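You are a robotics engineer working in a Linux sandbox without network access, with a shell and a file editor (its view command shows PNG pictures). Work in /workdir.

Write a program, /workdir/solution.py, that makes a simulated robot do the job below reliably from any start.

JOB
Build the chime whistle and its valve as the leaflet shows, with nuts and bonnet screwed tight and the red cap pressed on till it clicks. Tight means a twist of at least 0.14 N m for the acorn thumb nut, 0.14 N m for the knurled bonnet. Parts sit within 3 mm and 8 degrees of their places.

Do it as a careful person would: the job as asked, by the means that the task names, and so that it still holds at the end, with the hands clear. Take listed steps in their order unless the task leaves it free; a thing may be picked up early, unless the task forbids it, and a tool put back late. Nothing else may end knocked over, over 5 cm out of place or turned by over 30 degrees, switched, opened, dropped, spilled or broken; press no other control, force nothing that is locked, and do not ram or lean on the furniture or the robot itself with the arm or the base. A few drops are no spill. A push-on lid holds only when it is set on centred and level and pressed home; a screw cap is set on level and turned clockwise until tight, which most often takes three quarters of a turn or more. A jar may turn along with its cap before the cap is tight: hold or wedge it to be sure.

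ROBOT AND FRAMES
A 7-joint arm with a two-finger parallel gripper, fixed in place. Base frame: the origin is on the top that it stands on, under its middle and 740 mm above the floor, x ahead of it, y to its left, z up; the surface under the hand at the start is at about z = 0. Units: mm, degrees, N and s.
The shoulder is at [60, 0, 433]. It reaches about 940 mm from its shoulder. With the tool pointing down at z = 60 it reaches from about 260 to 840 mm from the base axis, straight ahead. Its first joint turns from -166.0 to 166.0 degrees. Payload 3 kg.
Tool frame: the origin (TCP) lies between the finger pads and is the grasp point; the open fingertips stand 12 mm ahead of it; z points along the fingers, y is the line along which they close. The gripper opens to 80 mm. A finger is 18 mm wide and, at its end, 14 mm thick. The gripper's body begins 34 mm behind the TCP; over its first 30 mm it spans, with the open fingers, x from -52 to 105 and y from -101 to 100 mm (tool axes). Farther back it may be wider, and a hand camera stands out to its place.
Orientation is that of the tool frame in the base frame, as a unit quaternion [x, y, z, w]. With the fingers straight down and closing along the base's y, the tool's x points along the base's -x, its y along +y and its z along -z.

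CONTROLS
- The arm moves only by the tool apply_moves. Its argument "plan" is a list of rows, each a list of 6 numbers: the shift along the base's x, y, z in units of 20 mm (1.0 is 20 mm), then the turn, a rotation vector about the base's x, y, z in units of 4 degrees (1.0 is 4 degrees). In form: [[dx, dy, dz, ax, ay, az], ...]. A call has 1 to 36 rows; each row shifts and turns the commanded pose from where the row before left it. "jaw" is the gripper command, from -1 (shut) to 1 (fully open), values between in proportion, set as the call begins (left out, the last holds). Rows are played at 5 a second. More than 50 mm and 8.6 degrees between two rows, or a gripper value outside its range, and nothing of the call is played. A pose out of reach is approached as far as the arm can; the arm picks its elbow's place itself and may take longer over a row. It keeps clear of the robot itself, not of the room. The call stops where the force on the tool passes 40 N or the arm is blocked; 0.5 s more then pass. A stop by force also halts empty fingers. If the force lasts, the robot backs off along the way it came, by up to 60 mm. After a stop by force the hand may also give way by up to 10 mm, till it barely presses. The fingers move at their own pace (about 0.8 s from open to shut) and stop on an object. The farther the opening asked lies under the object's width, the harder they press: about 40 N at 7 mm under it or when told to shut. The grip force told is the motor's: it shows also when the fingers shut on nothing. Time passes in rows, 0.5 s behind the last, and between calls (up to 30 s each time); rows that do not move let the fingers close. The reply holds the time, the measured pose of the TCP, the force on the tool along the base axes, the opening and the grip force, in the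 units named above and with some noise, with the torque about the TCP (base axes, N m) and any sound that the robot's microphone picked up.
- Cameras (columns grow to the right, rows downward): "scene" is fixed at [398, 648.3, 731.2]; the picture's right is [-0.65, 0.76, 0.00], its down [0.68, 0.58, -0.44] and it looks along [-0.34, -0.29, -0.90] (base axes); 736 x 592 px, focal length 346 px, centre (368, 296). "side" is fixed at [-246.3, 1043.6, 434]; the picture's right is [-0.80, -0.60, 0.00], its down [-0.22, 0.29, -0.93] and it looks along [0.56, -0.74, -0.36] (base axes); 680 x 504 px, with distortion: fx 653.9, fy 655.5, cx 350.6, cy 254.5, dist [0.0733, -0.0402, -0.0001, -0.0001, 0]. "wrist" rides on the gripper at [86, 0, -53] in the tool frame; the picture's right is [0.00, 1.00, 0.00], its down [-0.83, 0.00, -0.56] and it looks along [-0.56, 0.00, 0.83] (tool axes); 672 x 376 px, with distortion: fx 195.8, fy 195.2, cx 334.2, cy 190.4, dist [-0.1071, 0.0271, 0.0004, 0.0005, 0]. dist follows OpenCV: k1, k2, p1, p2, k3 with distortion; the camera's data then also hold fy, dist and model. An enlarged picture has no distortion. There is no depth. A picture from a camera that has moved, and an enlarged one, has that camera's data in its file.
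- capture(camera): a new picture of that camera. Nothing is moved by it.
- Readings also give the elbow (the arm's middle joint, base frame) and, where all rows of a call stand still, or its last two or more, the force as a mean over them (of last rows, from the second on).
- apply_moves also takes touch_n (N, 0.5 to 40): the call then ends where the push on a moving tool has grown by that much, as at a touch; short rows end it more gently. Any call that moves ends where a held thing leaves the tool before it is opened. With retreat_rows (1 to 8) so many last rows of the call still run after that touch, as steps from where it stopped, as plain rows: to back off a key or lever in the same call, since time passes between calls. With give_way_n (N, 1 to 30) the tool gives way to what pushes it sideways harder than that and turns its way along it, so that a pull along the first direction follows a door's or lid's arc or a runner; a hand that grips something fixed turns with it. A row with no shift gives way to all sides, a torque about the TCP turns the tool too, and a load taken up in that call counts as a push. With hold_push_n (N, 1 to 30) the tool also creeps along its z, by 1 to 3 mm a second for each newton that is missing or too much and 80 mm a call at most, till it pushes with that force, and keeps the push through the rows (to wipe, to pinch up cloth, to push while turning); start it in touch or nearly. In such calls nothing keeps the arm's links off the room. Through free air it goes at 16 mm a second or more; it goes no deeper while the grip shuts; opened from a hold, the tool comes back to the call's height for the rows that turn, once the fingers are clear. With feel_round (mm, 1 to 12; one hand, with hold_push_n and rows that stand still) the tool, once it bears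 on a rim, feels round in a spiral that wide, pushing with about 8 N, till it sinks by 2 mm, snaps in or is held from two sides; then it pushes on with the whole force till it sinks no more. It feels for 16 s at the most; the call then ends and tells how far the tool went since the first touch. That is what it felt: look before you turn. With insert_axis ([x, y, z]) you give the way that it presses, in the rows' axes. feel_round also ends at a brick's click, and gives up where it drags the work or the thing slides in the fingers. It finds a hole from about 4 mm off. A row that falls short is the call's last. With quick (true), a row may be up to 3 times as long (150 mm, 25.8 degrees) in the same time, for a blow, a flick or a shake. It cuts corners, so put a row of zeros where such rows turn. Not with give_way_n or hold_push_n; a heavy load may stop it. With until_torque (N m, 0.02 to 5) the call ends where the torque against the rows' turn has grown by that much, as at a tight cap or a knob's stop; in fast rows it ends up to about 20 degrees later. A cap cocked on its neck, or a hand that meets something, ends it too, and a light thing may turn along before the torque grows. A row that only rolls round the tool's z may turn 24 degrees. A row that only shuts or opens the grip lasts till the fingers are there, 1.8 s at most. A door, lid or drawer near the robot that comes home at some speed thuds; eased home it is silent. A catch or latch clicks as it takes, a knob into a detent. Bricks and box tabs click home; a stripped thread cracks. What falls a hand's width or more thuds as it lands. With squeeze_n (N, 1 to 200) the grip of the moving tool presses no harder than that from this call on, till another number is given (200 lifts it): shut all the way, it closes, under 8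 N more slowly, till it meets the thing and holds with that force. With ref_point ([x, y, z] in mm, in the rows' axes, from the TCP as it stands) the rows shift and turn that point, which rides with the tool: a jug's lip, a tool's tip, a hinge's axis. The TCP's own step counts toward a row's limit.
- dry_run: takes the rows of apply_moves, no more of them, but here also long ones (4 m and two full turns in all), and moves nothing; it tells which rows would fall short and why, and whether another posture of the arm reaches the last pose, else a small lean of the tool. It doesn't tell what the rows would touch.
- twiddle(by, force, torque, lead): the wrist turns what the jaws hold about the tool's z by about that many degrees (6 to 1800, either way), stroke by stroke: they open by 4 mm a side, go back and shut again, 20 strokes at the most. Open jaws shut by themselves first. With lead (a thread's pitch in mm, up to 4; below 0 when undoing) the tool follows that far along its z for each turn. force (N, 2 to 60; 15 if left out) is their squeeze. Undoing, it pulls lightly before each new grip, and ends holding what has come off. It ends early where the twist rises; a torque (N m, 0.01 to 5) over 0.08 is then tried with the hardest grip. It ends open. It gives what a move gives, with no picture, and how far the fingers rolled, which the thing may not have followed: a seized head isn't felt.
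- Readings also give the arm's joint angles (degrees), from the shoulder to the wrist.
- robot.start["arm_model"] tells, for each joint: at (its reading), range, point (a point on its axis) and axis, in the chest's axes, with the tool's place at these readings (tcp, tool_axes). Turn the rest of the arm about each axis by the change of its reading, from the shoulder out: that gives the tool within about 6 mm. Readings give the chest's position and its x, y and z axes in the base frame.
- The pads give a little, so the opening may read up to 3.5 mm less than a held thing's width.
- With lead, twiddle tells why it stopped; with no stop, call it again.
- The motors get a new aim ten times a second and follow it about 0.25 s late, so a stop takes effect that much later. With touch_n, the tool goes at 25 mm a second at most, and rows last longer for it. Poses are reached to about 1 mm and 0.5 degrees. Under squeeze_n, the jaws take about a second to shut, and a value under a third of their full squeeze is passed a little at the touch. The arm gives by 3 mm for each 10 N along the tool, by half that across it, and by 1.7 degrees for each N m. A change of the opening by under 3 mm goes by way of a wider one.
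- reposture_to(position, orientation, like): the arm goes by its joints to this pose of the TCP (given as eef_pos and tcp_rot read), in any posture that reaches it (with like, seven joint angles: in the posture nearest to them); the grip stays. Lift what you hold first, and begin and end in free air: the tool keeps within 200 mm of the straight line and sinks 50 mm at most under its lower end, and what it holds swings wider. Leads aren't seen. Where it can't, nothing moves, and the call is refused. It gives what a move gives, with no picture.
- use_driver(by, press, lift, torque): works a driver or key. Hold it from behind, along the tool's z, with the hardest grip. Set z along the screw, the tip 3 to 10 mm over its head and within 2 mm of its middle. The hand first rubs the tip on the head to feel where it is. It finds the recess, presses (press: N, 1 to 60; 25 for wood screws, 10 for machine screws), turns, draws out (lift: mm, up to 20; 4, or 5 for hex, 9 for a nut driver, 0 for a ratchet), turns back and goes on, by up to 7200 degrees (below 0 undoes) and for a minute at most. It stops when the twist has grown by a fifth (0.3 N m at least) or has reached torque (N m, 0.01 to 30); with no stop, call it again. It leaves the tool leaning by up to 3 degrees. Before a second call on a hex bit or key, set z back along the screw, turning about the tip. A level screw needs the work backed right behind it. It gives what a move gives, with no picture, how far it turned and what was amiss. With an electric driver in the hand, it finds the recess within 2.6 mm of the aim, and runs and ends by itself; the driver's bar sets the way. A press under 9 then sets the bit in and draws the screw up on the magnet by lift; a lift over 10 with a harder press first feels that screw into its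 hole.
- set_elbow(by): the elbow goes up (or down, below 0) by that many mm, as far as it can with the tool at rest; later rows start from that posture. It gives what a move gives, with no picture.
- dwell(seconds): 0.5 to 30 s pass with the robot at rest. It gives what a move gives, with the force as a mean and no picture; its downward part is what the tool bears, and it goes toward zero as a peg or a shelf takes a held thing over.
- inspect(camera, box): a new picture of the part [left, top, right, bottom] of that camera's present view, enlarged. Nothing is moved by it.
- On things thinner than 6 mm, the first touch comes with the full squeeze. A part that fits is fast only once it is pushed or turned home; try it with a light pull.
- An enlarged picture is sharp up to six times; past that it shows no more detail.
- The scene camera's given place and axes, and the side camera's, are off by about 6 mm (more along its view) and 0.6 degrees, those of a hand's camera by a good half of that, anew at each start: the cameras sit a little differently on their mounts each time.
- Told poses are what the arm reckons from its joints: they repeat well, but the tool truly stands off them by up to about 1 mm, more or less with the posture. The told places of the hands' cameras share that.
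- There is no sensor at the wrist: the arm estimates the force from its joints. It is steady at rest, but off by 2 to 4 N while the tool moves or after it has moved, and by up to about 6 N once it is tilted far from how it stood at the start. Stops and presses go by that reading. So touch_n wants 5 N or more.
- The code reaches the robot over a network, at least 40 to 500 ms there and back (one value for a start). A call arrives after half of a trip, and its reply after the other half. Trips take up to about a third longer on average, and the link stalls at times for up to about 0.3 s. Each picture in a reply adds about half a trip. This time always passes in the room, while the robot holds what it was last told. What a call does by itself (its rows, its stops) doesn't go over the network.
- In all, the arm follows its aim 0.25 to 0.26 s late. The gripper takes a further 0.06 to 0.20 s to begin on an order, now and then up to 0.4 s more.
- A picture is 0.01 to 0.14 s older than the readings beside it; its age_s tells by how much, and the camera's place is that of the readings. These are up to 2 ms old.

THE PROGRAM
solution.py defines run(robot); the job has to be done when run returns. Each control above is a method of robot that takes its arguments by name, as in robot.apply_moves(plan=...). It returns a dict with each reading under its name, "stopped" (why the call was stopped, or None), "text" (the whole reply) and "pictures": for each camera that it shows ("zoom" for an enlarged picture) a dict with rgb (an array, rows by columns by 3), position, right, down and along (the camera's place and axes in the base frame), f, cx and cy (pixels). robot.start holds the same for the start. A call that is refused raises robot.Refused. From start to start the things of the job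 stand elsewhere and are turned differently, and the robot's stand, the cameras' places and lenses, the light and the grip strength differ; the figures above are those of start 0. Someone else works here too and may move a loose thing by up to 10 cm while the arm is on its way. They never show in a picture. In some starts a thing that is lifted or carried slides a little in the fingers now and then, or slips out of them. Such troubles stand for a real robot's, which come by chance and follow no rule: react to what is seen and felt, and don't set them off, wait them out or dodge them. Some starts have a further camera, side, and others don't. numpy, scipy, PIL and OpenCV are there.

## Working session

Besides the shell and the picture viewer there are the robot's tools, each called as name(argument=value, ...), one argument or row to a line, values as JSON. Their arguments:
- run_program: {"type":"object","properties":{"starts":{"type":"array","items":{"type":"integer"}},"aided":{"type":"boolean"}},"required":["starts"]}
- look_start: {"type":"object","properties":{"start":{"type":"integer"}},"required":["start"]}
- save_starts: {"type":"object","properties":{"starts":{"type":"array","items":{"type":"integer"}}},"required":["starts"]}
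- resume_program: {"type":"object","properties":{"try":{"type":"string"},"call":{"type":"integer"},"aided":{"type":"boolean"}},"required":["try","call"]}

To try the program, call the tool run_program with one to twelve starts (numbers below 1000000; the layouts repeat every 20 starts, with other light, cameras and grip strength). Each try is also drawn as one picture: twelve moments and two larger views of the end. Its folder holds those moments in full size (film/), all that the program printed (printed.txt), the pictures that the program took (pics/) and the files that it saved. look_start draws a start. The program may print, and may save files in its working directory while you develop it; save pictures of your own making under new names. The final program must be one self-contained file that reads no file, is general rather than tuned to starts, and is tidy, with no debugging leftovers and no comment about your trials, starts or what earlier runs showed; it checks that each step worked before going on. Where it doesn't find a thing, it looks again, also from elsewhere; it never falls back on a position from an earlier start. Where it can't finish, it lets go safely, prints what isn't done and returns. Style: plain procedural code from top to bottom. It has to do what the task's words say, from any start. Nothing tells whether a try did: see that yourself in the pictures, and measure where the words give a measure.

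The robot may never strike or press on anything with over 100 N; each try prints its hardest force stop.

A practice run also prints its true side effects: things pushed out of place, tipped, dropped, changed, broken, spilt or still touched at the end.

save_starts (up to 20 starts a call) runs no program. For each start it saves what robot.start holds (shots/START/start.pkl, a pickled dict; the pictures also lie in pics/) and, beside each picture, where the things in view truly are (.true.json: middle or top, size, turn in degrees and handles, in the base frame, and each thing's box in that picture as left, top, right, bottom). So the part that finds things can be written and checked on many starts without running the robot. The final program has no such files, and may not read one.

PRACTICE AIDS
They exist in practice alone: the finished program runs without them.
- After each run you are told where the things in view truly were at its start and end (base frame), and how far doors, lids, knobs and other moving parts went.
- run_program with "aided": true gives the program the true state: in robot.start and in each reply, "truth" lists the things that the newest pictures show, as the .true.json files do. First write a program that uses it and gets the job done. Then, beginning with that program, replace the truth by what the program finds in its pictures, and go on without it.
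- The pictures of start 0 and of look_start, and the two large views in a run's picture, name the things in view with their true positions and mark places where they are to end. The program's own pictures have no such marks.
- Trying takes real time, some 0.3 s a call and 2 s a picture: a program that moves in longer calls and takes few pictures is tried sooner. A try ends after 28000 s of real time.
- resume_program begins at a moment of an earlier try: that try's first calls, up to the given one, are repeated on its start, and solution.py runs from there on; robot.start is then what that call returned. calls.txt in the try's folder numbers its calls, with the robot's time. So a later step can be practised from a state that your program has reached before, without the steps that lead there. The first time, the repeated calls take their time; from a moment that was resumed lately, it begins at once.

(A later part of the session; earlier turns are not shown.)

resume_program(
  try="011_start52",
  call=99,
)

```text
start 52: the program ran to its end; ended at 156 s after 6 calls; force stops 0; side effects: none; picture: runs/013_start52/film.png
truly, at the start (base frame, mm): whistle manifold middle [424.0, 34.0, 70.0], turned 137.0 degrees; small steam chamber middle [779.0, 256.0, 11.0], turned 126.0 degrees; small whistle spindle middle [615.0, 187.0, 39.0], turned -26.0 degrees; small whistle bell middle [740.0, 341.0, 23.0], turned -130.0 degrees; middle steam chamber middle [617.0, 309.0, 21.0], turned 55.0 degrees; middle whistle spindle middle [653.0, 128.0, 45.0], turned -43.0 degrees; middle whistle bell middle [732.0, 217.0, 39.0], turned 148.0 degrees; large steam chamber middle [846.0, 147.0, 11.0], turned 128.0 degrees; large whistle spindle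 middle [769.0, 20.0, 42.0], turned 59.0 degrees; large whistle bell middle [431.0, 167.0, 36.0], turned -99.0 degrees; valve spring middle [523.0, -93.0, 15.0], turned 117.0 degrees; valve plunger middle [322.0, -313.0, 32.0], turned -44.0 degrees; acorn thumb nut middle [143.0, -285.0, 23.0], turned -137.0 degrees; acorn thumb nut middle [331.0, -392.0, 13.0], turned -30.0 degrees; acorn thumb nut middle [195.0, -376.0, 13.0], turned 1.0 degrees; knurled bonnet middle [374.0, -184.0, 27.0], turned 13.0 degrees
truly, at the end (base frame, mm): whistle manifold middle [424.0, 33.0, 70.0], turned 137.0 degrees; small steam chamber middle [779.0, 256.0, 11.0], turned 126.0 degrees; small whistle spindle middle [615.0, 187.0, 39.0], turned -26.0 degrees; small whistle bell middle [740.0, 341.0, 23.0], turned -130.0 degrees; middle steam chamber middle [617.0, 309.0, 21.0], turned 55.0 degrees; middle whistle spindle middle [653.0, 128.0, 45.0], turned -43.0 degrees; middle whistle bell middle [732.0, 217.0, 39.0], turned 148.0 degrees; large steam chamber middle [846.0, 147.0, 11.0], turned 128.0 degrees; large whistle spindle middle [769.0, 20.0, 42.0], turned 59.0 degrees; large whistle bell middle [431.0, 167.0, 36.0], turned -99.0 degrees; valve spring middle [357.0, 96.0, 59.0], turned 147.0 degrees; valve plunger middle [356.0, 96.0, 88.0], turned 3.0 degrees; acorn thumb nut middle [143.0, -285.0, 23.0], turned -137.0 degrees; acorn thumb nut middle [331.0, -392.0, 13.0], turned -30.0 degrees; acorn thumb nut middle [195.0, -376.0, 13.0], turned 1.0 degrees; knurled bonnet middle [356.0, 96.0, 77.0], turned -10.0 degrees
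down az -73.2 [357.1  95.3  85.6] F [3.0, 0.3, 1.6] T 0.23 o 25.7 q57 [-3.2, -86.8] t 148.9 stopped in row 2: the force on the tool changed by as much as was asked; the commanded pose now lies on the row's line, as far along as the tool got [[360.0, -280.0]]
down az -73.2 [357.1  94.9  84.4] F [4.1, -0.2, -2.8] T 0.16 o 25.7 q57 [-3.3, -86.7] t 150.5 stopped in row 4: the force on the tool changed by as much as was asked; the commanded pose now lies on the row's line, as far along as the tool got [[360.0, -280.0]]
0 az -114.9 [357.   97.9  84.6] F [-2.0, 3.9, 1.1] T 0.19 o 25.0 q57 [14.6, -58.0] t 152.1 stopped in row 4: the torque grew by the amount asked; the commanded pose is now the measured one [[320.0, -320.0]]
open az -115.0 [357.   97.9  84.6] F [-0.2, -0.5, -0.1] T 0.11 o 36.0 q57 [14.6, -57.9] t 154.2 None [[320.0, -320.0]]
SNAP bonnet call 105
```

```bash
cd /workdir; ls; ls src dev runs; wc -l src/*; cat src/00_head* src/10_shapes* src/12_fixtures* src/15_hand*
```

```text
__pycache__
build.sh
core.py
dev
mont.py
pics
runs
shots
solution.py
src
start0
dev:
__pycache__
aid.py
base.py
dv.py
exp.py
kin.py
rect.py
t1.py
t2.py
t3.py
t4.py

runs:
002_start0
003_start0
004_start0
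004_start11
004_start16
004_start8
005_start0
005_start11
005_start13
005_start18
005_start5
005_start8
006_start12
007_start12
008_start32
008_start52
009_start32
010_start32
011_start52
012_start32
013_start52

src:
00_head.py
10_shapes.py
12_fixtures.py
15_hand.py
20_geom.py
30_camera.py
35_models.py
40_arm.py
42_room.py
50_motion.py
60_plan.py
   11 src/00_head.py
   58 src/10_shapes.py
   28 src/12_fixtures.py
   14 src/15_hand.py
  105 src/20_geom.py
  200 src/30_camera.py
   37 src/35_models.py
   53 src/40_arm.py
   82 src/42_room.py
  139 src/50_motion.py
  115 src/60_plan.py
  842 total
"""Builds the chime whistle and its valve in the order that the leaflet shows."""

from functools import lru_cache

import cv2
import numpy as np
from scipy.spatial.distance import cdist
from scipy.spatial.transform import Rotation

UP = np.array([0.0, 0.0, 1.0])
CIRCLE = np.column_stack([np.cos(np.arange(20) * np.pi / 10), np.sin(np.arange(20) * np.pi / 10)])
# ---------------------------------------------------------------- the kit

def turned(profile, pieces, colour, **more):
    """A lathe-turned part. The profile runs (radius, height) from the foot up the outside and back
    down the inside; pieces are the height ranges in which the outside is convex."""
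    profile = np.array(profile, float)
    along = np.roll(profile, -1, 0) - profile
    normal = np.column_stack([along[:, 1], -along[:, 0]]) / np.linalg.norm(along, axis=1)[:, None]
    radius, height = profile.max(0)
    solid = np.zeros((int(height * 10) + 3, int(radius * 10) + 3), np.uint8)
    cv2.fillPoly(solid, [np.rint(profile * 10 + [0, 1]).astype(np.int32)], 1)
    solid = cv2.erode(solid, np.ones((3, 3), np.uint8))
    outside = profile[:np.flatnonzero(profile[:, 1] == height)[0] + 1]
    rings = []
    for low, high, widest in pieces:
        ring = outside[(outside[:, 1] >= low) & (outside[:, 1] <= high) & (outside[:, 0] <= widest)]
        rings.append(np.vstack([np.column_stack([r * CIRCLE, np.full(len(CIRCLE), h)]) for r, h in ring]))
    sharp = (normal * np.roll(normal, 1, 0)).sum(1) < 0.8
    skin = [a + (b - a) * share for a, b in zip(outside, outside[1:])
            for share in np.linspace(0, 1, int(np.linalg.norm(b - a) / 6) + 1, endpoint=False)] + [outside[-1]]
    skin = np.array([(r * x, r * y, h) for r, h in skin for x, y in CIRCLE[::1 if r > 7 else 2]])
    return dict(profile=profile, normal=normal, sharp=sharp & (profile[:, 0] > 0.5), solid=solid, rings=rings, skin=skin,
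                radius=radius, height=height, colour=colour, **more)


def chamber(r):
    profile = [(3.5, 0), (8, 0), (8, 2), (4 + 0.52 * r, 6.6), (r, 11.5), (r, 21), (r - 2, 21), (r - 2, 12), (3.5, 12)]
    return turned(profile, [(0, 21, r)], 'brass', kind='chamber', width=2 * r, grips=(16.5,),
                  rest=90 - np.degrees(np.arctan2(r - 8, 11.5)))


def spindle(r, h):
    profile = [(3.5, 0), (6.5, 0), (6.5, 6.5), (r, 6.5), (r, 9.5), (6.5, 9.5), (6.5, h), (3.5, h)]
    return turned(profile, [(0, h, 6.5), (6.5, 9.5, r)], 'brass', kind='spindle', width=13, grips=(h - 12, h - 24),
                  rest=90 + np.degrees(np.arctan2(r - 6.5, h - 9.5)))


def bell(r, h):
    profile = [(r - 1.5, 0), (r, 0), (r, h - 7.5), (r + 0.4, h - 6.5), (r - 0.2, h - 5.5), (r - 0.3, h - 3), (r - 1.3, h - 1.2),
               (r - 3, h - 0.3), (r - 5, h), (3.5, h), (3.5, h - 3), (r - 1.5, h - 3)]
    return turned(profile, [(0, h, r + 1)], 'brass', kind='bell', width=2 * r, grips=(h - 15, h - 24), rest=90)


SHAPES = {
    'small chamber': chamber(13), 'middle chamber': chamber(16), 'large chamber': chamber(19),
    'small spindle': spindle(10.5, 57), 'middle spindle': spindle(13.5, 70), 'large spindle': spindle(16.5, 84),
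    'small bell': bell(13, 45), 'middle bell': bell(16, 58), 'large bell': bell(19, 72),
    'nut': turned([(3.3, 0), (10.1, 0), (10.1, 10), (9, 11), (5.5, 11), (3.6, 13), (5.2, 14.8), (6, 17), (5.6, 19.5),
                   (3.8, 22.3), (0.6, 25), (0, 25), (0, 10), (3.3, 10)],
                  [(0, 11, 11), (13, 25, 7)], 'brass', kind='nut', width=20.2, grips=(6,), rest=117),
    'spring': turned([(4.5, 0), (5.75, 0), (5.75, 30), (4.5, 30)], [(0, 30, 6)], 'steel', kind='spring', width=11.5, grips=(24,), rest=90),
    'plunger': turned([(0, 0), (3, 0), (4, 1), (4, 9), (6.3, 9), (6.3, 18), (3, 18), (3, 43.5), (2.5, 44), (0, 44)],
                      [(0, 9, 4), (9, 18, 7), (18, 44, 3)], 'steel', kind='plunger', width=6, grips=(33,), rest=97),
    'bonnet': turned([(9.2, 0), (13, 0), (13, 30), (10.5, 33), (3.5, 33), (3.5, 24), (9.2, 24)],
                     [(0, 33, 13)], 'copper', kind='bonnet', width=26, grips=(25,), rest=90),
    'cap': turned([(3, 0), (11, 0), (11, 11), (10, 13), (7, 14.5), (0.1, 15), (0, 15), (0, 9), (3, 9)],
                  [(0, 15, 11)], 'red', kind='cap', width=22, grips=(7,), rest=90),
}
SIZES = ('small', 'middle', 'large')
STUDS = {'small': (-92.0, 0, 113.0), 'middle': (-36.0, 0, 126.4), 'large': (26.0, 0, 140.0)}
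VALVE = np.array([92.0, 0, 66.0])
PLATE = np.array([(-124.5, -44.6, 0), (124.5, 44.6, 11.7)])
BAR = np.array([(-111.8, -13.2, 11.7), (109.3, 13.2, 31.8)])
FITTINGS = [(turned([(0, 0), (3, 0), (3, z - 34), (1.6, z - 32), (0, z - 32)], [(0, z, 3)], 'steel'), np.array([x, 0, 32.0]))
            for x, _, z in STUDS.values()]
FITTINGS.append((turned([(0, 0), (12, 0), (12, 24.5), (9, 24.5), (9, 32), (8, 34), (6.7, 34), (6.7, 8), (0, 8)],
                        [(0, 24.5, 12), (24.5, 34, 9)], 'copper'), VALVE - 34 * UP))
STAND = np.array([(-220, -135, 55), (155, 225, 102)], float)
LEAFLET = (205.0, 306.0)
LEAFLET_LEAN = 27.0
WALL = 220.0


def seat(over, entry, home, drop=0.0):
    """Where a part belongs on the manifold: the tip or mouth that it goes over, the height of its
    foot as it meets that and as it sits home, and how far short of home it may be let go."""
    return dict(over=np.array(over, float), entry=entry, home=home, drop=drop)


SEATS = {}
for size, tip in STUDS.items():
    SEATS[f'{size} chamber'] = seat(tip, tip[2], 31.8, 66)
    SEATS[f'{size} spindle'] = seat(tip, tip[2], 44.2, 20)
    SEATS[f'{size} bell'] = seat(tip, tip[2] + 3 - SHAPES[f'{size} bell']['height'], 61.2, 2)
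    SEATS[f'{size} nut'] = seat(tip, tip[2], tip[2] - 4)
SEATS.update(spring=seat(VALVE, 64, 44, 10), plunger=seat(VALVE + 9 * UP, 74, 65, 0), bonnet=seat(VALVE, 72, 64), cap=seat(VALVE + 36 * UP, 102, 98))
EDGE_CONTRAST = 0.012
HOVER = 65.0


def hand_boxes(opening):
    """The hand as boxes in the tool frame: fingers first, then body, camera and wrist."""
    gap = opening / 2
    boxes = []
    for x, inner, outer, back, front in ((9, 0, 14, -10, 12), (10, 7, 21, -22, -10), (10.5, 12, 26.5, -34, -22)):
        boxes += [((-x, gap + inner, back), (x, gap + outer, front)), ((-x, -gap - outer, back), (x, -gap - inner, front))]
    boxes += [((-21, -102, -70), (21, 102, -34)), ((-32, -104, -128), (32, 104, -62)), ((-53, -18, -88), (-20, 18, -41)),
              ((72, -15, -90), (113, 15, -46)), ((30, -7, -102), (80, 7, -66)), ((-46, -46, -260), (46, 46, -104)),
              ((-72, -90, -150), (72, 0, -104))]
    return np.array(boxes, float)
```

```bash
cd /workdir; cat src/20_geom* src/30_camera* src/35_models*
```

```text
# ---------------------------------------------------------------- geometry

def unit(v):
    v = np.asarray(v, float)
    return v / np.maximum(np.linalg.norm(v, axis=-1, keepdims=True), 1e-9)


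def turn(axis, degrees):
    """Rotation matrices about the x, y or z axis (0, 1 or 2)."""
    a = np.radians(np.asarray(degrees, float))
    i, j = (axis + 1) % 3, (axis + 2) % 3
    m = np.zeros(a.shape + (3, 3))
    m[..., axis, axis] = 1
    m[..., i, i] = m[..., j, j] = np.cos(a)
    m[..., j, i] = np.sin(a)
    m[..., i, j] = -np.sin(a)
    return m


def spin(vector):
    """The rotation matrix of a rotation vector given in degrees."""
    return Rotation.from_rotvec(np.array(vector, float), degrees=True).as_matrix()


def spin_of(matrix):
    return Rotation.from_matrix(matrix).as_rotvec(degrees=True)


def angle_between(a, b):
    return np.degrees(np.arccos(np.clip(np.dot(unit(a), unit(b)), -1, 1)))


def heading(v):
    return np.degrees(np.arctan2(v[1], v[0]))


def pointing(azimuth, tilt):
    """The unit vector that leans from upright by tilt, towards azimuth."""
    return turn(2, azimuth) @ turn(1, tilt) @ UP


def frame_about(axis, towards=(1.0, 0.013, 0.007)):
    first = unit(towards - np.dot(towards, axis) * axis)
    return np.column_stack([first, np.cross(axis, first), axis])


def tool_frame(azimuth, tilt=0.0):
    """The tool pointing down with its camera towards azimuth; a positive tilt raises the camera."""
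    return turn(2, azimuth) @ turn(1, -np.asarray(tilt, float)) @ np.diag([1.0, -1.0, -1.0])


def placed(pose, points):
    """Points given in the frame of a level thing at pose (x, y, yaw), in the base frame."""
    return np.asarray(points, float) @ turn(2, pose[2]).T + [pose[0], pose[1], 0]


def relative(pose, points):
    return (np.asarray(points, float) - [pose[0], pose[1], 0]) @ turn(2, pose[2])


def corners(low, high):
    return np.array([[x, y, z] for x in (low[0], high[0]) for y in (low[1], high[1]) for z in (low[2], high[2])], float)


def box_distance(points, low, high):
    """Signed distance of points from an axis-parallel box."""
    d = np.maximum(low - points, points - high)
    return np.linalg.norm(np.maximum(d, 0), axis=-1) + np.minimum(d.max(-1), 0)


def crosses_box(points, eye, low, high):
    """Whether the line of sight from each point to the eye passes through an axis-parallel box."""
    way = eye - points
    way = np.where(np.abs(way) < 1e-9, 1e-9, way)
    a, b = (low - points) / way, (high - points) / way
    return np.maximum(np.minimum(a, b).max(-1), 0) < np.minimum(np.maximum(a, b).min(-1), 1)


def box_edges(low, high, step, eye=None):
    """Points along a box's edges and their directions; with an eye, only those that it can see."""
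    points, tangents = [np.zeros((0, 3))], [np.zeros((0, 3))]
    for k in range(3):
        i, j = (k + 1) % 3, (k + 2) % 3
        count = max(1, int((high[k] - low[k]) / step))
        for a, b in ((low, low), (low, high), (high, low), (high, high)):
            if eye is None or any(eye[n] < low[n] if side is low else eye[n] > high[n] for n, side in ((i, a), (j, b))):
                line = np.zeros((count, 3))
                line[:, k], line[:, i], line[:, j] = low[k] + (np.arange(count) + 0.5) / count * (high[k] - low[k]), a[i], b[j]
                points.append(line)
                tangents.append(np.tile(np.eye(3)[k], (count, 1)))
    return np.vstack(points), np.vstack(tangents)


def behind_part(shape, foot, axis, points, eye):
    """Whether a turned part, taken as a stack of cylinders, hides points from the eye."""
    frame = frame_about(axis)
    start, way = (points - foot) @ frame, (eye - points) @ frame
    way[:, 2] += 1e-6
    nearest = -(start[:, :2] * way[:, :2]).sum(1) / np.maximum((way[:, :2] ** 2).sum(1), 1e-9)
    hidden = np.zeros(len(points), bool)
    for ring in shape['rings']:
        ends = np.sort((np.array([[ring[:, 2].min()], [ring[:, 2].max()]]) - start[:, 2]) / way[:, 2], 0).clip(0, 1)
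        closest = start[:, :2] + np.clip(nearest, *ends)[:, None] * way[:, :2]
        hidden |= (ends[1] > ends[0]) & (np.linalg.norm(closest, axis=1) < ring[:, 0].max() + 0.3)
    return hidden
# ---------------------------------------------------------------- pictures

def as_view(picture):
    """A picture with its camera: told_p and told_R as reported, p and R as corrected."""
    axes = np.array([picture['right'], picture['down'], picture['along']], float)
    u, _, vt = np.linalg.svd(axes)
    place = np.array(picture['position'], float)
    return dict(rgb=np.asarray(picture['rgb']), p=place, R=u @ vt, told_p=place, told_R=u @ vt,
                f=np.array([picture['f'], picture.get('fy', picture['f'])], float),
                c=np.array([picture['cx'], picture['cy']], float) - 0.5, dist=picture.get('dist'))


def correct(view, error):
    """Applies a mounting error (shift in mm, turn in degrees, both in the camera's axes)."""
    view['p'] = view['told_p'] + error[:3] @ view['told_R']
    view['R'] = spin(error[3:]) @ view['told_R']
    return view


def project(view, points):
    """Pixel places of points; those behind the camera come to lie far outside the picture."""
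    q = (np.asarray(points, float) - view['p']) @ view['R'].T
    xy = q[..., :2] / np.maximum(q[..., 2:], 1e-3)
    if view['dist'] is not None:
        r2 = np.minimum((xy ** 2).sum(-1, keepdims=True), 4.0)
        xy = xy * (1 + view['dist'][0] * r2 + view['dist'][1] * r2 ** 2)
    return np.clip(xy * view['f'] + view['c'], -2e4, 2e4)


def sight(view, pixels):
    """Unit rays through pixels."""
    seen = (np.asarray(pixels, float) - view['c']) / view['f']
    xy = seen
    if view['dist'] is not None:
        for _ in range(12):
            r2 = np.minimum((xy ** 2).sum(-1, keepdims=True), 4.0)
            xy = seen / (1 + view['dist'][0] * r2 + view['dist'][1] * r2 ** 2)
    return unit(xy @ view['R'][:2] + view['R'][2])


def at_height(view, pixels, z):
    rays = sight(view, pixels)
    return view['p'] + rays * ((z - view['p'][2]) / np.minimum(rays[..., 2:], -1e-3))


def in_picture(view, pixels, border=0):
    height, width = view['rgb'].shape[:2]
    return np.all((pixels >= border) & (pixels <= [width - 1 - border, height - 1 - border]), -1)


def sample(image, pixels):
    """Interpolated values of an image at pixel places; zero outside it."""
    flat = pixels.reshape(-1, 2).astype(np.float32)
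    count = len(flat)
    flat = np.vstack([flat, np.zeros((-count % 512 + 512, 2), np.float32)]).reshape(-1, 512, 2)
    values = cv2.remap(image, flat, None, cv2.INTER_LINEAR)
    return values.reshape((-1,) + image.shape[2:])[:count].reshape(pixels.shape[:-1] + image.shape[2:])


def gradients(view):
    """Colour gradients in which changes of hue count for more than changes of brightness."""
    if 'gradients' not in view:
        log = np.log(cv2.GaussianBlur(view['rgb'].astype(np.float32), (0, 0), 1.2) + 12)
        tone = np.dstack([0.6 * log.mean(2), 1.5 * (log[..., 0] - log[..., 1]), log[..., 2] - log[..., :2].mean(2)])
        view['gradients'] = [cv2.Sobel(tone, cv2.CV_32F, dx, 1 - dx, scale=0.125) for dx in (1, 0)]
    return view['gradients']


# ---------------------------------------------------------------- fitting models to edges

def outline(shape, foot, axis, eye, step=1.0):
    """Points on the edges of a turned part that can be seen from the eye, and their directions."""
    frame = frame_about(axis, eye - foot + 1e-6)
    far, _, high = (eye - foot) @ frame
    profile, normal = shape['profile'], shape['normal']
    points, tangents = [], []
    for k, (r, h) in enumerate(profile):
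        phi = np.linspace(0, 2 * np.pi, max(12, int(2 * np.pi * r / step)), endpoint=False)
        facing = [n[0] * (far * np.cos(phi) - r) + n[1] * (high - h) > 0 for n in (normal[k - 1], normal[k])]
        phi = phi[(facing[0] | facing[1]) if shape['sharp'][k] else (facing[0] != facing[1]) & (r > 0.5)]
        points.append(np.column_stack([r * np.cos(phi), r * np.sin(phi), np.full(len(phi), h)]))
        tangents.append(np.column_stack([-np.sin(phi), np.cos(phi), 0 * phi]))
        dr, dh = profile[(k + 1) % len(profile)] - profile[k]
        cosine = (r * normal[k, 0] - normal[k, 1] * (high - h)) / (far * normal[k, 0] + 1e-9)
        if dh > 0 and abs(cosine) < 1:
            count = max(1, int(np.hypot(dr, dh) / step))
            share = (np.arange(count)[:, None] + 0.5) / count
            for sine in (np.sqrt(1 - cosine ** 2), -np.sqrt(1 - cosine ** 2)):
                way = np.array([dr * cosine, dr * sine, dh])
                points.append([r * cosine, r * sine, h] + share * way)
                tangents.append(np.tile(unit(way), (count, 1)))
    points, tangents = np.vstack(points), np.vstack(tangents)
    reach = np.arange(0.8, np.hypot(2 * shape['radius'], shape['height']), 0.7)
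    path = points[:, None] + unit([far, 0, high] - points)[:, None] * reach[:, None]
    rows = np.clip(np.rint(path[..., 2] * 10 + 1).astype(int), 0, shape['solid'].shape[0] - 1)
    columns = np.minimum(np.rint(np.hypot(path[..., 0], path[..., 1]) * 10).astype(int), shape['solid'].shape[1] - 1)
    clear = ~shape['solid'][rows, columns].any(1)
    return foot + points[clear] @ frame.T, tangents[clear] @ frame.T


def edge_profiles(view, points, tangents, span):
    """Edge strength across model edges, span mm to either side of each."""
    pixels = project(view, points)
    along = unit(project(view, points + 0.2 * tangents) - pixels)
    across = along[:, ::-1] * [1, -1]
    scale = view['f'][0] / np.median((points - view['p']) @ view['R'][2])
    offsets = np.arange(-int(span * scale) - 3, int(span * scale) + 4, 1.0)
    spots = pixels[:, None] + offsets[:, None] * across[:, None]
    slope = 0
    for slide in (-2, 0, 2):
        gx, gy = (sample(g, spots + slide * along[:, None]) for g in gradients(view))
        slope = slope + gx * across[:, None, :1] + gy * across[:, None, 1:]
    strength = np.linalg.norm(slope, axis=2) / 3 * in_picture(view, spots, 3)
    return pixels, across, offsets, strength, scale


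def fit_edges(views, model, start, prior, spans, keep=None):
    """Fits parameters so that the model's edges lie on the pictures' edges.

    model(view, values) gives visible edge points, their directions and a function that projects
    those points for other values. prior holds how far each value may be expected to stray from
    start; spans are the search widths in mm, round by round. Gives the values, the share of the
    model's edges that found support, and the values' standard errors."""
    values, prior = np.array(start, float), np.array(prior, float)
    support, normal = 0.0, np.diag(prior ** -2)
    for span in spans:
        rows = []
        for view in views:
            points, tangents, reproject = model(view, values)
            use = in_picture(view, project(view, points), 4) & ~behind_hand(view, points)
            if keep is not None:
                use &= keep(view, points)
            if use.sum() < 8:
                continue
            pixels, across, offsets, strength, scale = edge_profiles(view, points[use], tangents[use], 2 * span)
            left, middle, right = strength[:, :-2], strength[:, 1:-1], strength[:, 2:]
            peak = (middle > left) & (middle >= right)
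            where = offsets[1:-1] + 0.5 * np.clip((right - left) / np.maximum(2 * middle - left - right, 1e-6), -1, 1)
            worth = peak * middle ** 2 / (middle ** 2 + EDGE_CONTRAST ** 2)
            jacobian = np.stack([((reproject(values + 0.01 * e)[use] - pixels) * across).sum(1) / 0.01
                                 for e in np.eye(len(values))], 1)
            rows.append((jacobian / scale, where / scale, worth, np.full(len(pixels), np.hypot(span, 0.7 / scale))))
        if not rows:
            return values, 0.0, prior
        change = np.zeros(len(values))
        for _ in range(5):
            normal, pull, found = np.diag(prior ** -2), (start - values) / prior ** 2, []
            for jacobian, where, worth, width in rows:
                vote = worth * np.exp(-0.5 * ((where - (jacobian @ change)[:, None]) / width[:, None]) ** 2)
                found.append(vote.max(1))
                vote = vote / (vote.sum(1, keepdims=True) + 0.3) / (8 * width[:, None] ** 2)
                normal += jacobian.T @ (jacobian * vote.sum(1)[:, None])
                pull += jacobian.T @ (vote * where).sum(1)
            change = np.linalg.solve(normal, pull)
        values = values + change
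        support = np.concatenate(found).mean()
    return values, support, np.sqrt(np.diag(np.linalg.inv(normal)))


def behind_hand(view, points):
    """Whether the fingers or the gripper's body hide points in a picture from the wrist."""
    hidden = np.zeros(points.shape[:-1], bool)
    if 'tool' in view:
        p, R, opening = view['tool']
        local, eye = (points - p) @ R, (view['p'] - p) @ R
        for low, high in hand_boxes(opening)[:7]:
            hidden |= crosses_box(local, eye, low - 0.7, high + 0.7)
    return hidden


def part_model(shape, pose_of, step=1.0):
    """The edge model of a turned part whose foot and axis are pose_of(values)."""
    def model(view, values):
        foot, axis = pose_of(values)
        points, tangents = outline(shape, foot, axis, view['p'], step)

        def reproject(other):
            new_foot, new_axis = pose_of(other)
            return project(view, new_foot + (points - foot) + np.cross(np.cross(axis, new_axis), points - foot))
        return points, tangents, reproject
    return model


def best_shift(view, points, tangents, span):
    """The shift across the line of sight, of up to span mm, that lays edges best on the picture."""
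    use = in_picture(view, project(view, points), 4) & ~behind_hand(view, points)
    if use.sum() < 8:
        return np.zeros(3)
    points = points[use]
    pixels = project(view, points)
    across = unit(project(view, points + 0.2 * tangents[use]) - pixels)[:, ::-1] * [1, -1]
    scale = view['f'][0] / np.median((points - view['p']) @ view['R'][2])
    steps = np.arange(-span * scale, span * scale + 1, max(1.5, span * scale / 24))
    shifts = np.stack(np.meshgrid(steps, steps), -1).reshape(-1, 2)
    every = max(1, len(pixels) // 200)
    gx, gy = (sample(g, pixels[::every] + shifts[:, None]) for g in gradients(view))
    strength = ((gx * across[::every, :1] + gy * across[::every, 1:]) ** 2).sum(2)
    other = ((gx * across[::every, 1:] - gy * across[::every, :1]) ** 2).sum(2)
    score = (strength / (strength + 3 * other + EDGE_CONTRAST ** 2)).mean(1)
    return shifts[score.argmax()] / scale @ view['R'][:2]
def manifold_edges(cell, eye):
    """The edges of the manifold and of what is built on it that can be seen from the eye, in its own frame."""
    things = FITTINGS + [(SHAPES[part['name']], part['foot']) for part in cell['built']]
    edges = [box_edges(low, high, 4, eye) for low, high in (PLATE, BAR)]
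    edges = [(points[points[:, 2] > box[0, 2]], ways[points[:, 2] > box[0, 2]]) for (points, ways), box in zip(edges, (PLATE, BAR))]
    edges += [outline(shape, foot, UP, eye, 1.2) for shape, foot in things]
    points, tangents = (np.vstack(column) for column in zip(*edges))
    owner = np.repeat(np.arange(len(edges)), [len(edge[0]) for edge in edges]) - 2
    hidden = crosses_box(points, eye, BAR[0] + 0.5, BAR[1] - 0.5)
    for k, (shape, foot) in enumerate(things):
        hidden |= (owner != k) & behind_part(shape, foot, UP, points, eye)
    return points[~hidden], tangents[~hidden]


def fit_manifold(cell, views, pose, prior, spans, keep=None):
    """Fits the manifold's x, y, yaw and z and the six figures of the camera's mounting error."""
    def model(view, values):
        correct(view, values[4:])
        points, tangents = manifold_edges(cell, relative(values, view['p']) - values[3] * UP)

        def reproject(other):
            return project(correct(dict(view), other[4:]), placed(other, points) + other[3] * UP)
        return placed(values, points) + values[3] * UP, tangents @ turn(2, values[2]).T, reproject
    return fit_edges(views, model, np.concatenate([pose[:3], [0], cell['error']]), prior, spans, keep)


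def fit_part(views, part, prior, spans, frame=None, keep=None):
    """Fits a part's middle (three figures, along frame) and the turn of its axis about frame's axes."""
    shape, centre = SHAPES[part['name']], middle(part)
    frame = np.eye(3) if frame is None else frame

    def pose_of(values):
        axis = spin(frame @ values[3:]) @ part['axis']
        return centre + frame @ values[:3] - axis * shape['height'] / 2, axis
    values, support, _ = fit_edges(views, part_model(shape, pose_of), np.zeros(6), prior, spans, keep)
    foot, axis = pose_of(values)
    return dict(part, foot=foot, axis=axis), support
```

```bash
cd /workdir; cat src/40_arm* src/42_room* src/50_motion*
```

```text
# ---------------------------------------------------------------- the arm and the room around it

SHOULDER = np.array([60.0, 0.0, 433.0])
LIMITS = np.array([[-163, 163], [-98, 98], [-163, 163], [8, 173], [-163, 163], [-32, 178], [-207, 117]], float)
LINKS = [(0, 0, 0), (0, 0, -90), (0, 316, 90), (82.5, 0, 90), (-82.5, 384, -90), (0, 0, 90), (88, 0, 90)]
FLANGE = 207.0
ARM_BALLS = np.array([(2, 0, 0, -70, 65), (2, 82, 40, 0, 65), (3, 0, 0, 40, 65), (4, 0, 0, -240, 62), (4, 0, 35, -165, 55),
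                      (4, 0, 80, -85, 42), (4, 0, 70, 0, 62), (5, 0, 0, 0, 58), (5, 88, 35, 0, 56), (5, 88, -25, 0, 52)])



def forward(joints):
    """Origins and axes of the seven links and of the tool, for rows of joint readings."""
    angles = np.asarray(joints, float) * [1, 1, 1, -1, 1, -1, 1] + [0, 0, 0, 0, 0, 180, 180]
    p = np.broadcast_to(SHOULDER, angles.shape[:-1] + (3,))
    R = np.broadcast_to(np.eye(3), angles.shape[:-1] + (3, 3))
    points, frames = [], []
    for k, (a, d, twist) in enumerate(LINKS):
        p = p + a * R[..., 0]
        R = R @ turn(0, twist) @ turn(2, angles[..., k])
        p = p + d * R[..., 2]
        points.append(p)
        frames.append(R)
    return np.stack(points + [p + FLANGE * R[..., 2]], -2), np.stack(frames + [R], -3)


def inverse(p, R, last=np.arange(-206.0, 117.0, 2.0)):
    """All postures that reach a tool pose, one family for each angle of the last joint."""
    R6 = R @ turn(2, -(last + 180)) @ turn(0, -90)
    wrist = p - FLANGE * R[:, 2] - 88 * R6[..., 0]
    back = np.einsum('nji,nj->ni', R6, SHOULDER - wrist)
    upper, lower = np.hypot(316, 82.5), np.hypot(384, 82.5)
    with np.errstate(invalid='ignore'):
        inner = np.arccos((upper ** 2 + lower ** 2 - (back ** 2).sum(1)) / (2 * upper * lower))
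        q4 = inner - np.arctan2(82.5, 316) - np.arctan2(82.5, 384) - np.pi
        across = 82.5 - 82.5 * np.cos(q4) - 316 * np.sin(q4)
        along = -384 + 82.5 * np.sin(q4) - 316 * np.cos(q4)
        spread = np.arccos(along / np.hypot(back[:, 0], back[:, 1]))
    found = []
    for side in (1, -1):
        q6 = np.arctan2(back[:, 0], back[:, 1]) + side * spread
        R5 = R6 @ turn(2, -np.degrees(q6)) @ turn(0, -90)
        local = np.einsum('nji,nj->ni', R5, SHOULDER - wrist)
        q5 = np.arctan2(-local[:, 1] * np.sign(across), local[:, 0] * np.sign(across))
        R3 = R5 @ turn(2, -np.degrees(q5)) @ turn(0, 90) @ turn(2, -np.degrees(q4)) @ turn(0, -90)
        for flip in (1, -1):
            q1 = np.arctan2(flip * R3[:, 1, 2], flip * R3[:, 0, 2])
            q2 = flip * np.arccos(np.clip(R3[:, 2, 2], -1, 1))
            q3 = np.arctan2(flip * R3[:, 2, 1], -flip * R3[:, 2, 0])
            q = np.degrees(np.stack([q1, q2, q3, -q4, q5, np.pi - q6], 1))
            found.append(np.column_stack([(q + 180) % 360 - 180, last]))
    found = np.vstack(found)
    return found[np.all((found > LIMITS[:, 0]) & (found < LIMITS[:, 1]), 1)]
def surface(part):
    """Points on the outside of a part, in the frame that its foot and axis are given in."""
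    return part['foot'] + SHAPES[part['name']]['skin'] @ frame_about(part['axis']).T


def middle(part):
    return part['foot'] + part['axis'] * SHAPES[part['name']]['height'] / 2


def room_of(cell, without=None):
    """What the robot must keep off: big things as blocks, small things as points."""
    blocks = [(np.zeros(3), np.eye(3), np.array([(-3000, -3000, -500), (3000, 3000, 0.3)])), (np.zeros(3), np.eye(3), STAND)]
    points = [np.zeros((0, 3))] + [surface(part) for part in cell['loose'] if part is not without]
    if cell['leaflet'] is not None:
        origin, R = placed(cell['leaflet'], np.zeros(3)), turn(2, cell['leaflet'][2])
        blocks.append((origin, R @ turn(1, LEAFLET_LEAN), np.array([(-6, -LEAFLET[0] - 6, 0), (60, LEAFLET[0] + 6, LEAFLET[1] + 8)])))
        blocks.append((origin, R, np.array([(WALL - 12, -3000, 0), (3000, 3000, 3000)])))
    for board in cell['boards']:
        blocks.append((placed(board['pose'], np.zeros(3)), turn(2, board['pose'][2]), board['box']))
        points += [np.array([(x, y, z) for x, y in board['pegs'] for z in (15, 21, 27, 33)]).reshape(-1, 3)]
    if cell['manifold'] is not None:
        pose = cell['manifold']
        blocks += [(placed(pose, np.zeros(3)), turn(2, pose[2]), box) for box in (PLATE, BAR + [(0, 0, 0), (17, 0, 0)])]
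        points += [placed(pose, foot + shape['skin']) for shape, foot in FITTINGS]
        points += [placed(pose, surface(part)) for part in cell['built']]
    return [np.array(column, float) for column in zip(*blocks)], np.vstack(points)


def block_distance(room, points):
    origins, frames, boxes = room[0]
    return box_distance((points - origins[:, None]) @ frames, boxes[:, :1], boxes[:, 1:]).min(0)


@lru_cache(maxsize=None)
def hand_model(opening):
    """The hand's boxes, with a margin on all but the fingers, and points along their edges."""
    boxes = hand_boxes(opening)
    boxes[6:] += [[-1.5], [1.5]]
    points = [box_edges(low, high, step=6 if k < 6 else 22)[0] for k, (low, high) in enumerate(boxes)]
    return boxes, np.vstack(points + [corners(low, high) for low, high in boxes])


def hand_clearance(room, p, R, opening):
    boxes, skin = hand_model(int(np.ceil(opening)))
    skin = p + skin @ R.T
    column = np.maximum(np.hypot(*(skin - SHOULDER)[:, :2].T) - 85, skin[:, 2] - 520).min()
    near = (room[1] - p) @ R
    near = near[np.all((near > [-95, -125, -280]) & (near < [135, 125, 35]), 1)]
    return min(block_distance(room, skin).min(), column, box_distance(near[:, None], boxes[:, 0], boxes[:, 1]).min(initial=25))


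def arm_clearance(room, postures):
    """How far the arm above the hand stays from the room, for rows of joint readings."""
    origins, frames = forward(postures)
    link = ARM_BALLS[:, 0]
    balls = origins[:, link] + np.einsum('nbij,bj->nbi', frames[:, link], ARM_BALLS[:, 1:4])
    gap = block_distance(room, balls.reshape(-1, 3)).reshape(balls.shape[:2])
    gap[:, 6:] = np.minimum(gap, np.maximum(np.linalg.norm((balls - SHOULDER)[..., :2], axis=2) - 85, balls[..., 2] - 520))[:, 6:]
    low = balls[..., 2] < 260
    if low.any() and len(room[1]):
        gap[low] = np.minimum(gap[low], np.linalg.norm(balls[low][:, None] - room[1][::7], axis=2).min(1))
    return (gap - ARM_BALLS[:, 4]).min(1) - 8


def strain(postures):
    """How awkward postures are: twisted, near a joint's stop or nearly stretched out."""
    slack = np.minimum(postures - LIMITS[:, 0], LIMITS[:, 1] - postures)
    return (np.abs(postures[:, 2]) / 40 + np.abs(postures[:, 4]) / 100 + ((np.maximum(10 - slack, 0) / 6) ** 2).sum(1)
            + (np.maximum(48 - postures[:, 3], 0) / 7) ** 2 + np.maximum(np.abs(postures[:, 0]) - 115, 0) / 10)


def posture_for(room, p, R, near=None, weight=0.002):
    """The easiest posture for a tool pose that keeps the arm clear, and its cost; or None."""
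    postures = inverse(p, R)
    cost = strain(postures) + (0 if near is None else weight * np.abs(postures - near).sum(1))
    order = np.argsort(cost)
    for batch in (order[:1], order[1:60:3]):
        if len(batch):
            clear = batch[arm_clearance(room, postures[batch]) > 0]
            if len(clear):
                return postures[clear[0]], cost[clear[0]]
    return None
# ---------------------------------------------------------------- moving and looking

class Trouble(Exception):
    """A step did not go as planned."""


def note(cell, reply):
    cell['p'], cell['R'] = np.array(reply['eef_pos'], float), Rotation.from_quat(reply['tcp_rot']).as_matrix()
    cell['joints'], cell['opening'] = np.array(reply['joint angles'], float), reply['opening']
    cell['aim'] = cell['p'], cell['R']


def send(cell, control, **arguments):
    reply = getattr(cell['robot'], control)(**arguments)
    if 'eef_pos' in reply:
        note(cell, reply)
    return reply


def slide(cell, p, R=None, speed=120.0, rest=1, **options):
    """Moves the tool along a straight line, at about speed mm/s, and lets it come to rest."""
    start, start_R = cell['aim']
    R = start_R if R is None else R
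    shift, twist = p - start, spin_of(R @ start_R.T)
    count = int(np.clip(np.ceil(max(np.linalg.norm(shift) * 5 / speed, np.linalg.norm(twist) / 8)), 1, 36 - rest))
    row = np.concatenate([shift / 20, twist / 4]) / count
    reply = send(cell, 'apply_moves', plan=[row.tolist()] * count + [[0.0] * 6] * rest, **options)
    if not reply['stopped'] and np.linalg.norm(cell['p'] - p) < 5:
        cell['aim'] = p, R
    elif "row's line" in (reply['stopped'] or ''):
        cell['aim'] = start + unit(shift) * np.dot(cell['p'] - start, unit(shift)), R
    return reply


def go(cell, p, R=None, speed=120.0, **options):
    """A straight move through free air that has to arrive."""
    reply = slide(cell, p, R, speed, **options)
    if reply['stopped'] or np.linalg.norm(cell['p'] - p) > 3:
        raise Trouble(f"a move fell short ({reply['stopped']})")


def set_jaws(cell, opening, **options):
    return slide(cell, *cell['aim'], rest=0, jaw=float(np.clip(opening / 40 - 1, -1, 1)), **options)


def carried(cell, p, R):
    return np.zeros((0, 3)) if cell['held'] is None else p + surface(cell['held']) @ R.T


def lowest(cell, p, R):
    """The height of the lowest point of the hand and of what it holds."""
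    return np.vstack([p + hand_model(80)[1] @ R.T, carried(cell, p, R)])[:, 2].min()


def sweep_is_clear(cell, room, first, last, margin):
    postures = np.linspace(first, last, int(np.abs(last - first).max() / 5) + 3)
    if arm_clearance(room, postures).min() < 0:
        return False
    origins, frames = forward(postures)
    for p, R in zip(origins[:, -1], frames[:, -1]):
        load = carried(cell, p, R)[::5]
        if hand_clearance(room, p, R, cell['opening']) < margin or lowest(cell, p, R) < 100:
            return False
        if len(load) and min(block_distance(room, load).min(), cdist(load, room[1][::3]).min(initial=99)) < margin:
            return False
    return True


def raised(cell, room, p, R, posture, height):
    """A pose from which nothing of the hand hangs below height, reached from p on a free line."""
    rise = height - lowest(cell, p, R)
    if rise < 10:
        return p, posture
    outward = unit((p - SHOULDER) * [1, 1, 0])
    for drift in (0, 0.4, -0.4, 0.9, -0.9):
        top = p + rise * (UP + drift * outward)
        found = posture_for(room, top, R, posture, 0.03)
        if found and found[1] < 12 and all(hand_clearance(room, q, R, cell['opening']) > 0 for q in np.linspace(p, top, 6)[1:]):
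            return top, found[0]
    return None


def swing(cell, posture):
    """Goes to a posture by the joints, in stretches that stay close to the way that was checked."""
    first = cell['joints']
    count = int(np.ceil(np.max(np.abs(posture - first) / [65, 50, 70, 50, 90, 70, 200])))
    for step in np.linspace(first, posture, count + 1)[1:]:
        origins, frames = forward(step)
        try:
            reply = send(cell, 'reposture_to', position=origins[-1].tolist(), like=step.tolist(),
                         orientation=Rotation.from_matrix(frames[-1]).as_quat().tolist())
        except cell['robot'].Refused as refusal:
            raise Trouble(f'the arm cannot go there ({refusal})')
        if reply['stopped']:
            raise Trouble(f"the arm was stopped ({reply['stopped']})")
        cell['aim'] = origins[-1], frames[-1]


def travel(cell, p, R, posture):
    """Goes up, across above everything, and down to a pose in free air."""
    room = room_of(cell)
    for height in (120, 185, 260, 330):
        start, end = raised(cell, room, cell['p'], cell['R'], cell['joints'], height), raised(cell, room, p, R, posture, height)
        if start is None or end is None:
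            continue
        between = (start[1] + end[1]) / 2
        for stops in ([end[1]], [np.array([between[0], -15, 0, 135, 0, 60, between[6]]), end[1]]):
            if all(sweep_is_clear(cell, room, a, b, 14) for a, b in zip([start[1]] + stops, stops)):
                if np.linalg.norm(start[0] - cell['p']) > 5:
                    slide(cell, start[0], speed=160, rest=0)
                for stop in stops:
                    swing(cell, stop)
                return go(cell, p, R, speed=160, rest=2)
    raise Trouble('no free way there')


def camera_at(cell, p, R):
    """The wrist camera as it would stand with the tool at a pose."""
    offset, axes = cell['mount']
    return correct(dict(cell['lens'], told_p=p + R @ offset, told_R=axes @ R.T, tool=(p, R, cell['opening'])), cell['error'])


def photograph(cell, box=None):
    if box is None:
        view = as_view(send(cell, 'capture', camera='wrist')['pictures']['wrist'])
    else:
        view = as_view(send(cell, 'inspect', camera='wrist', box=[int(round(v)) for v in box])['pictures']['zoom'])
    offset, axes = cell['mount']
    R = view['told_R'].T @ axes
    view['tool'] = (view['told_p'] - R @ offset, R, cell['opening'])
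    return correct(view, cell['error'])


def look_at(cell, points, pad):
    """An enlarged picture from the wrist of the points and pad mm around them."""
    pixels = project(camera_at(cell, cell['p'], cell['R']), (points[:, None] + pad * np.vstack([np.eye(3), -np.eye(3)])).reshape(-1, 3))
    size = np.array(cell['lens']['rgb'].shape[1::-1])
    low = np.clip(pixels.min(0), 0, size - 40)
    return photograph(cell, [*low, *np.clip(pixels.max(0), low + 40, size)])
```

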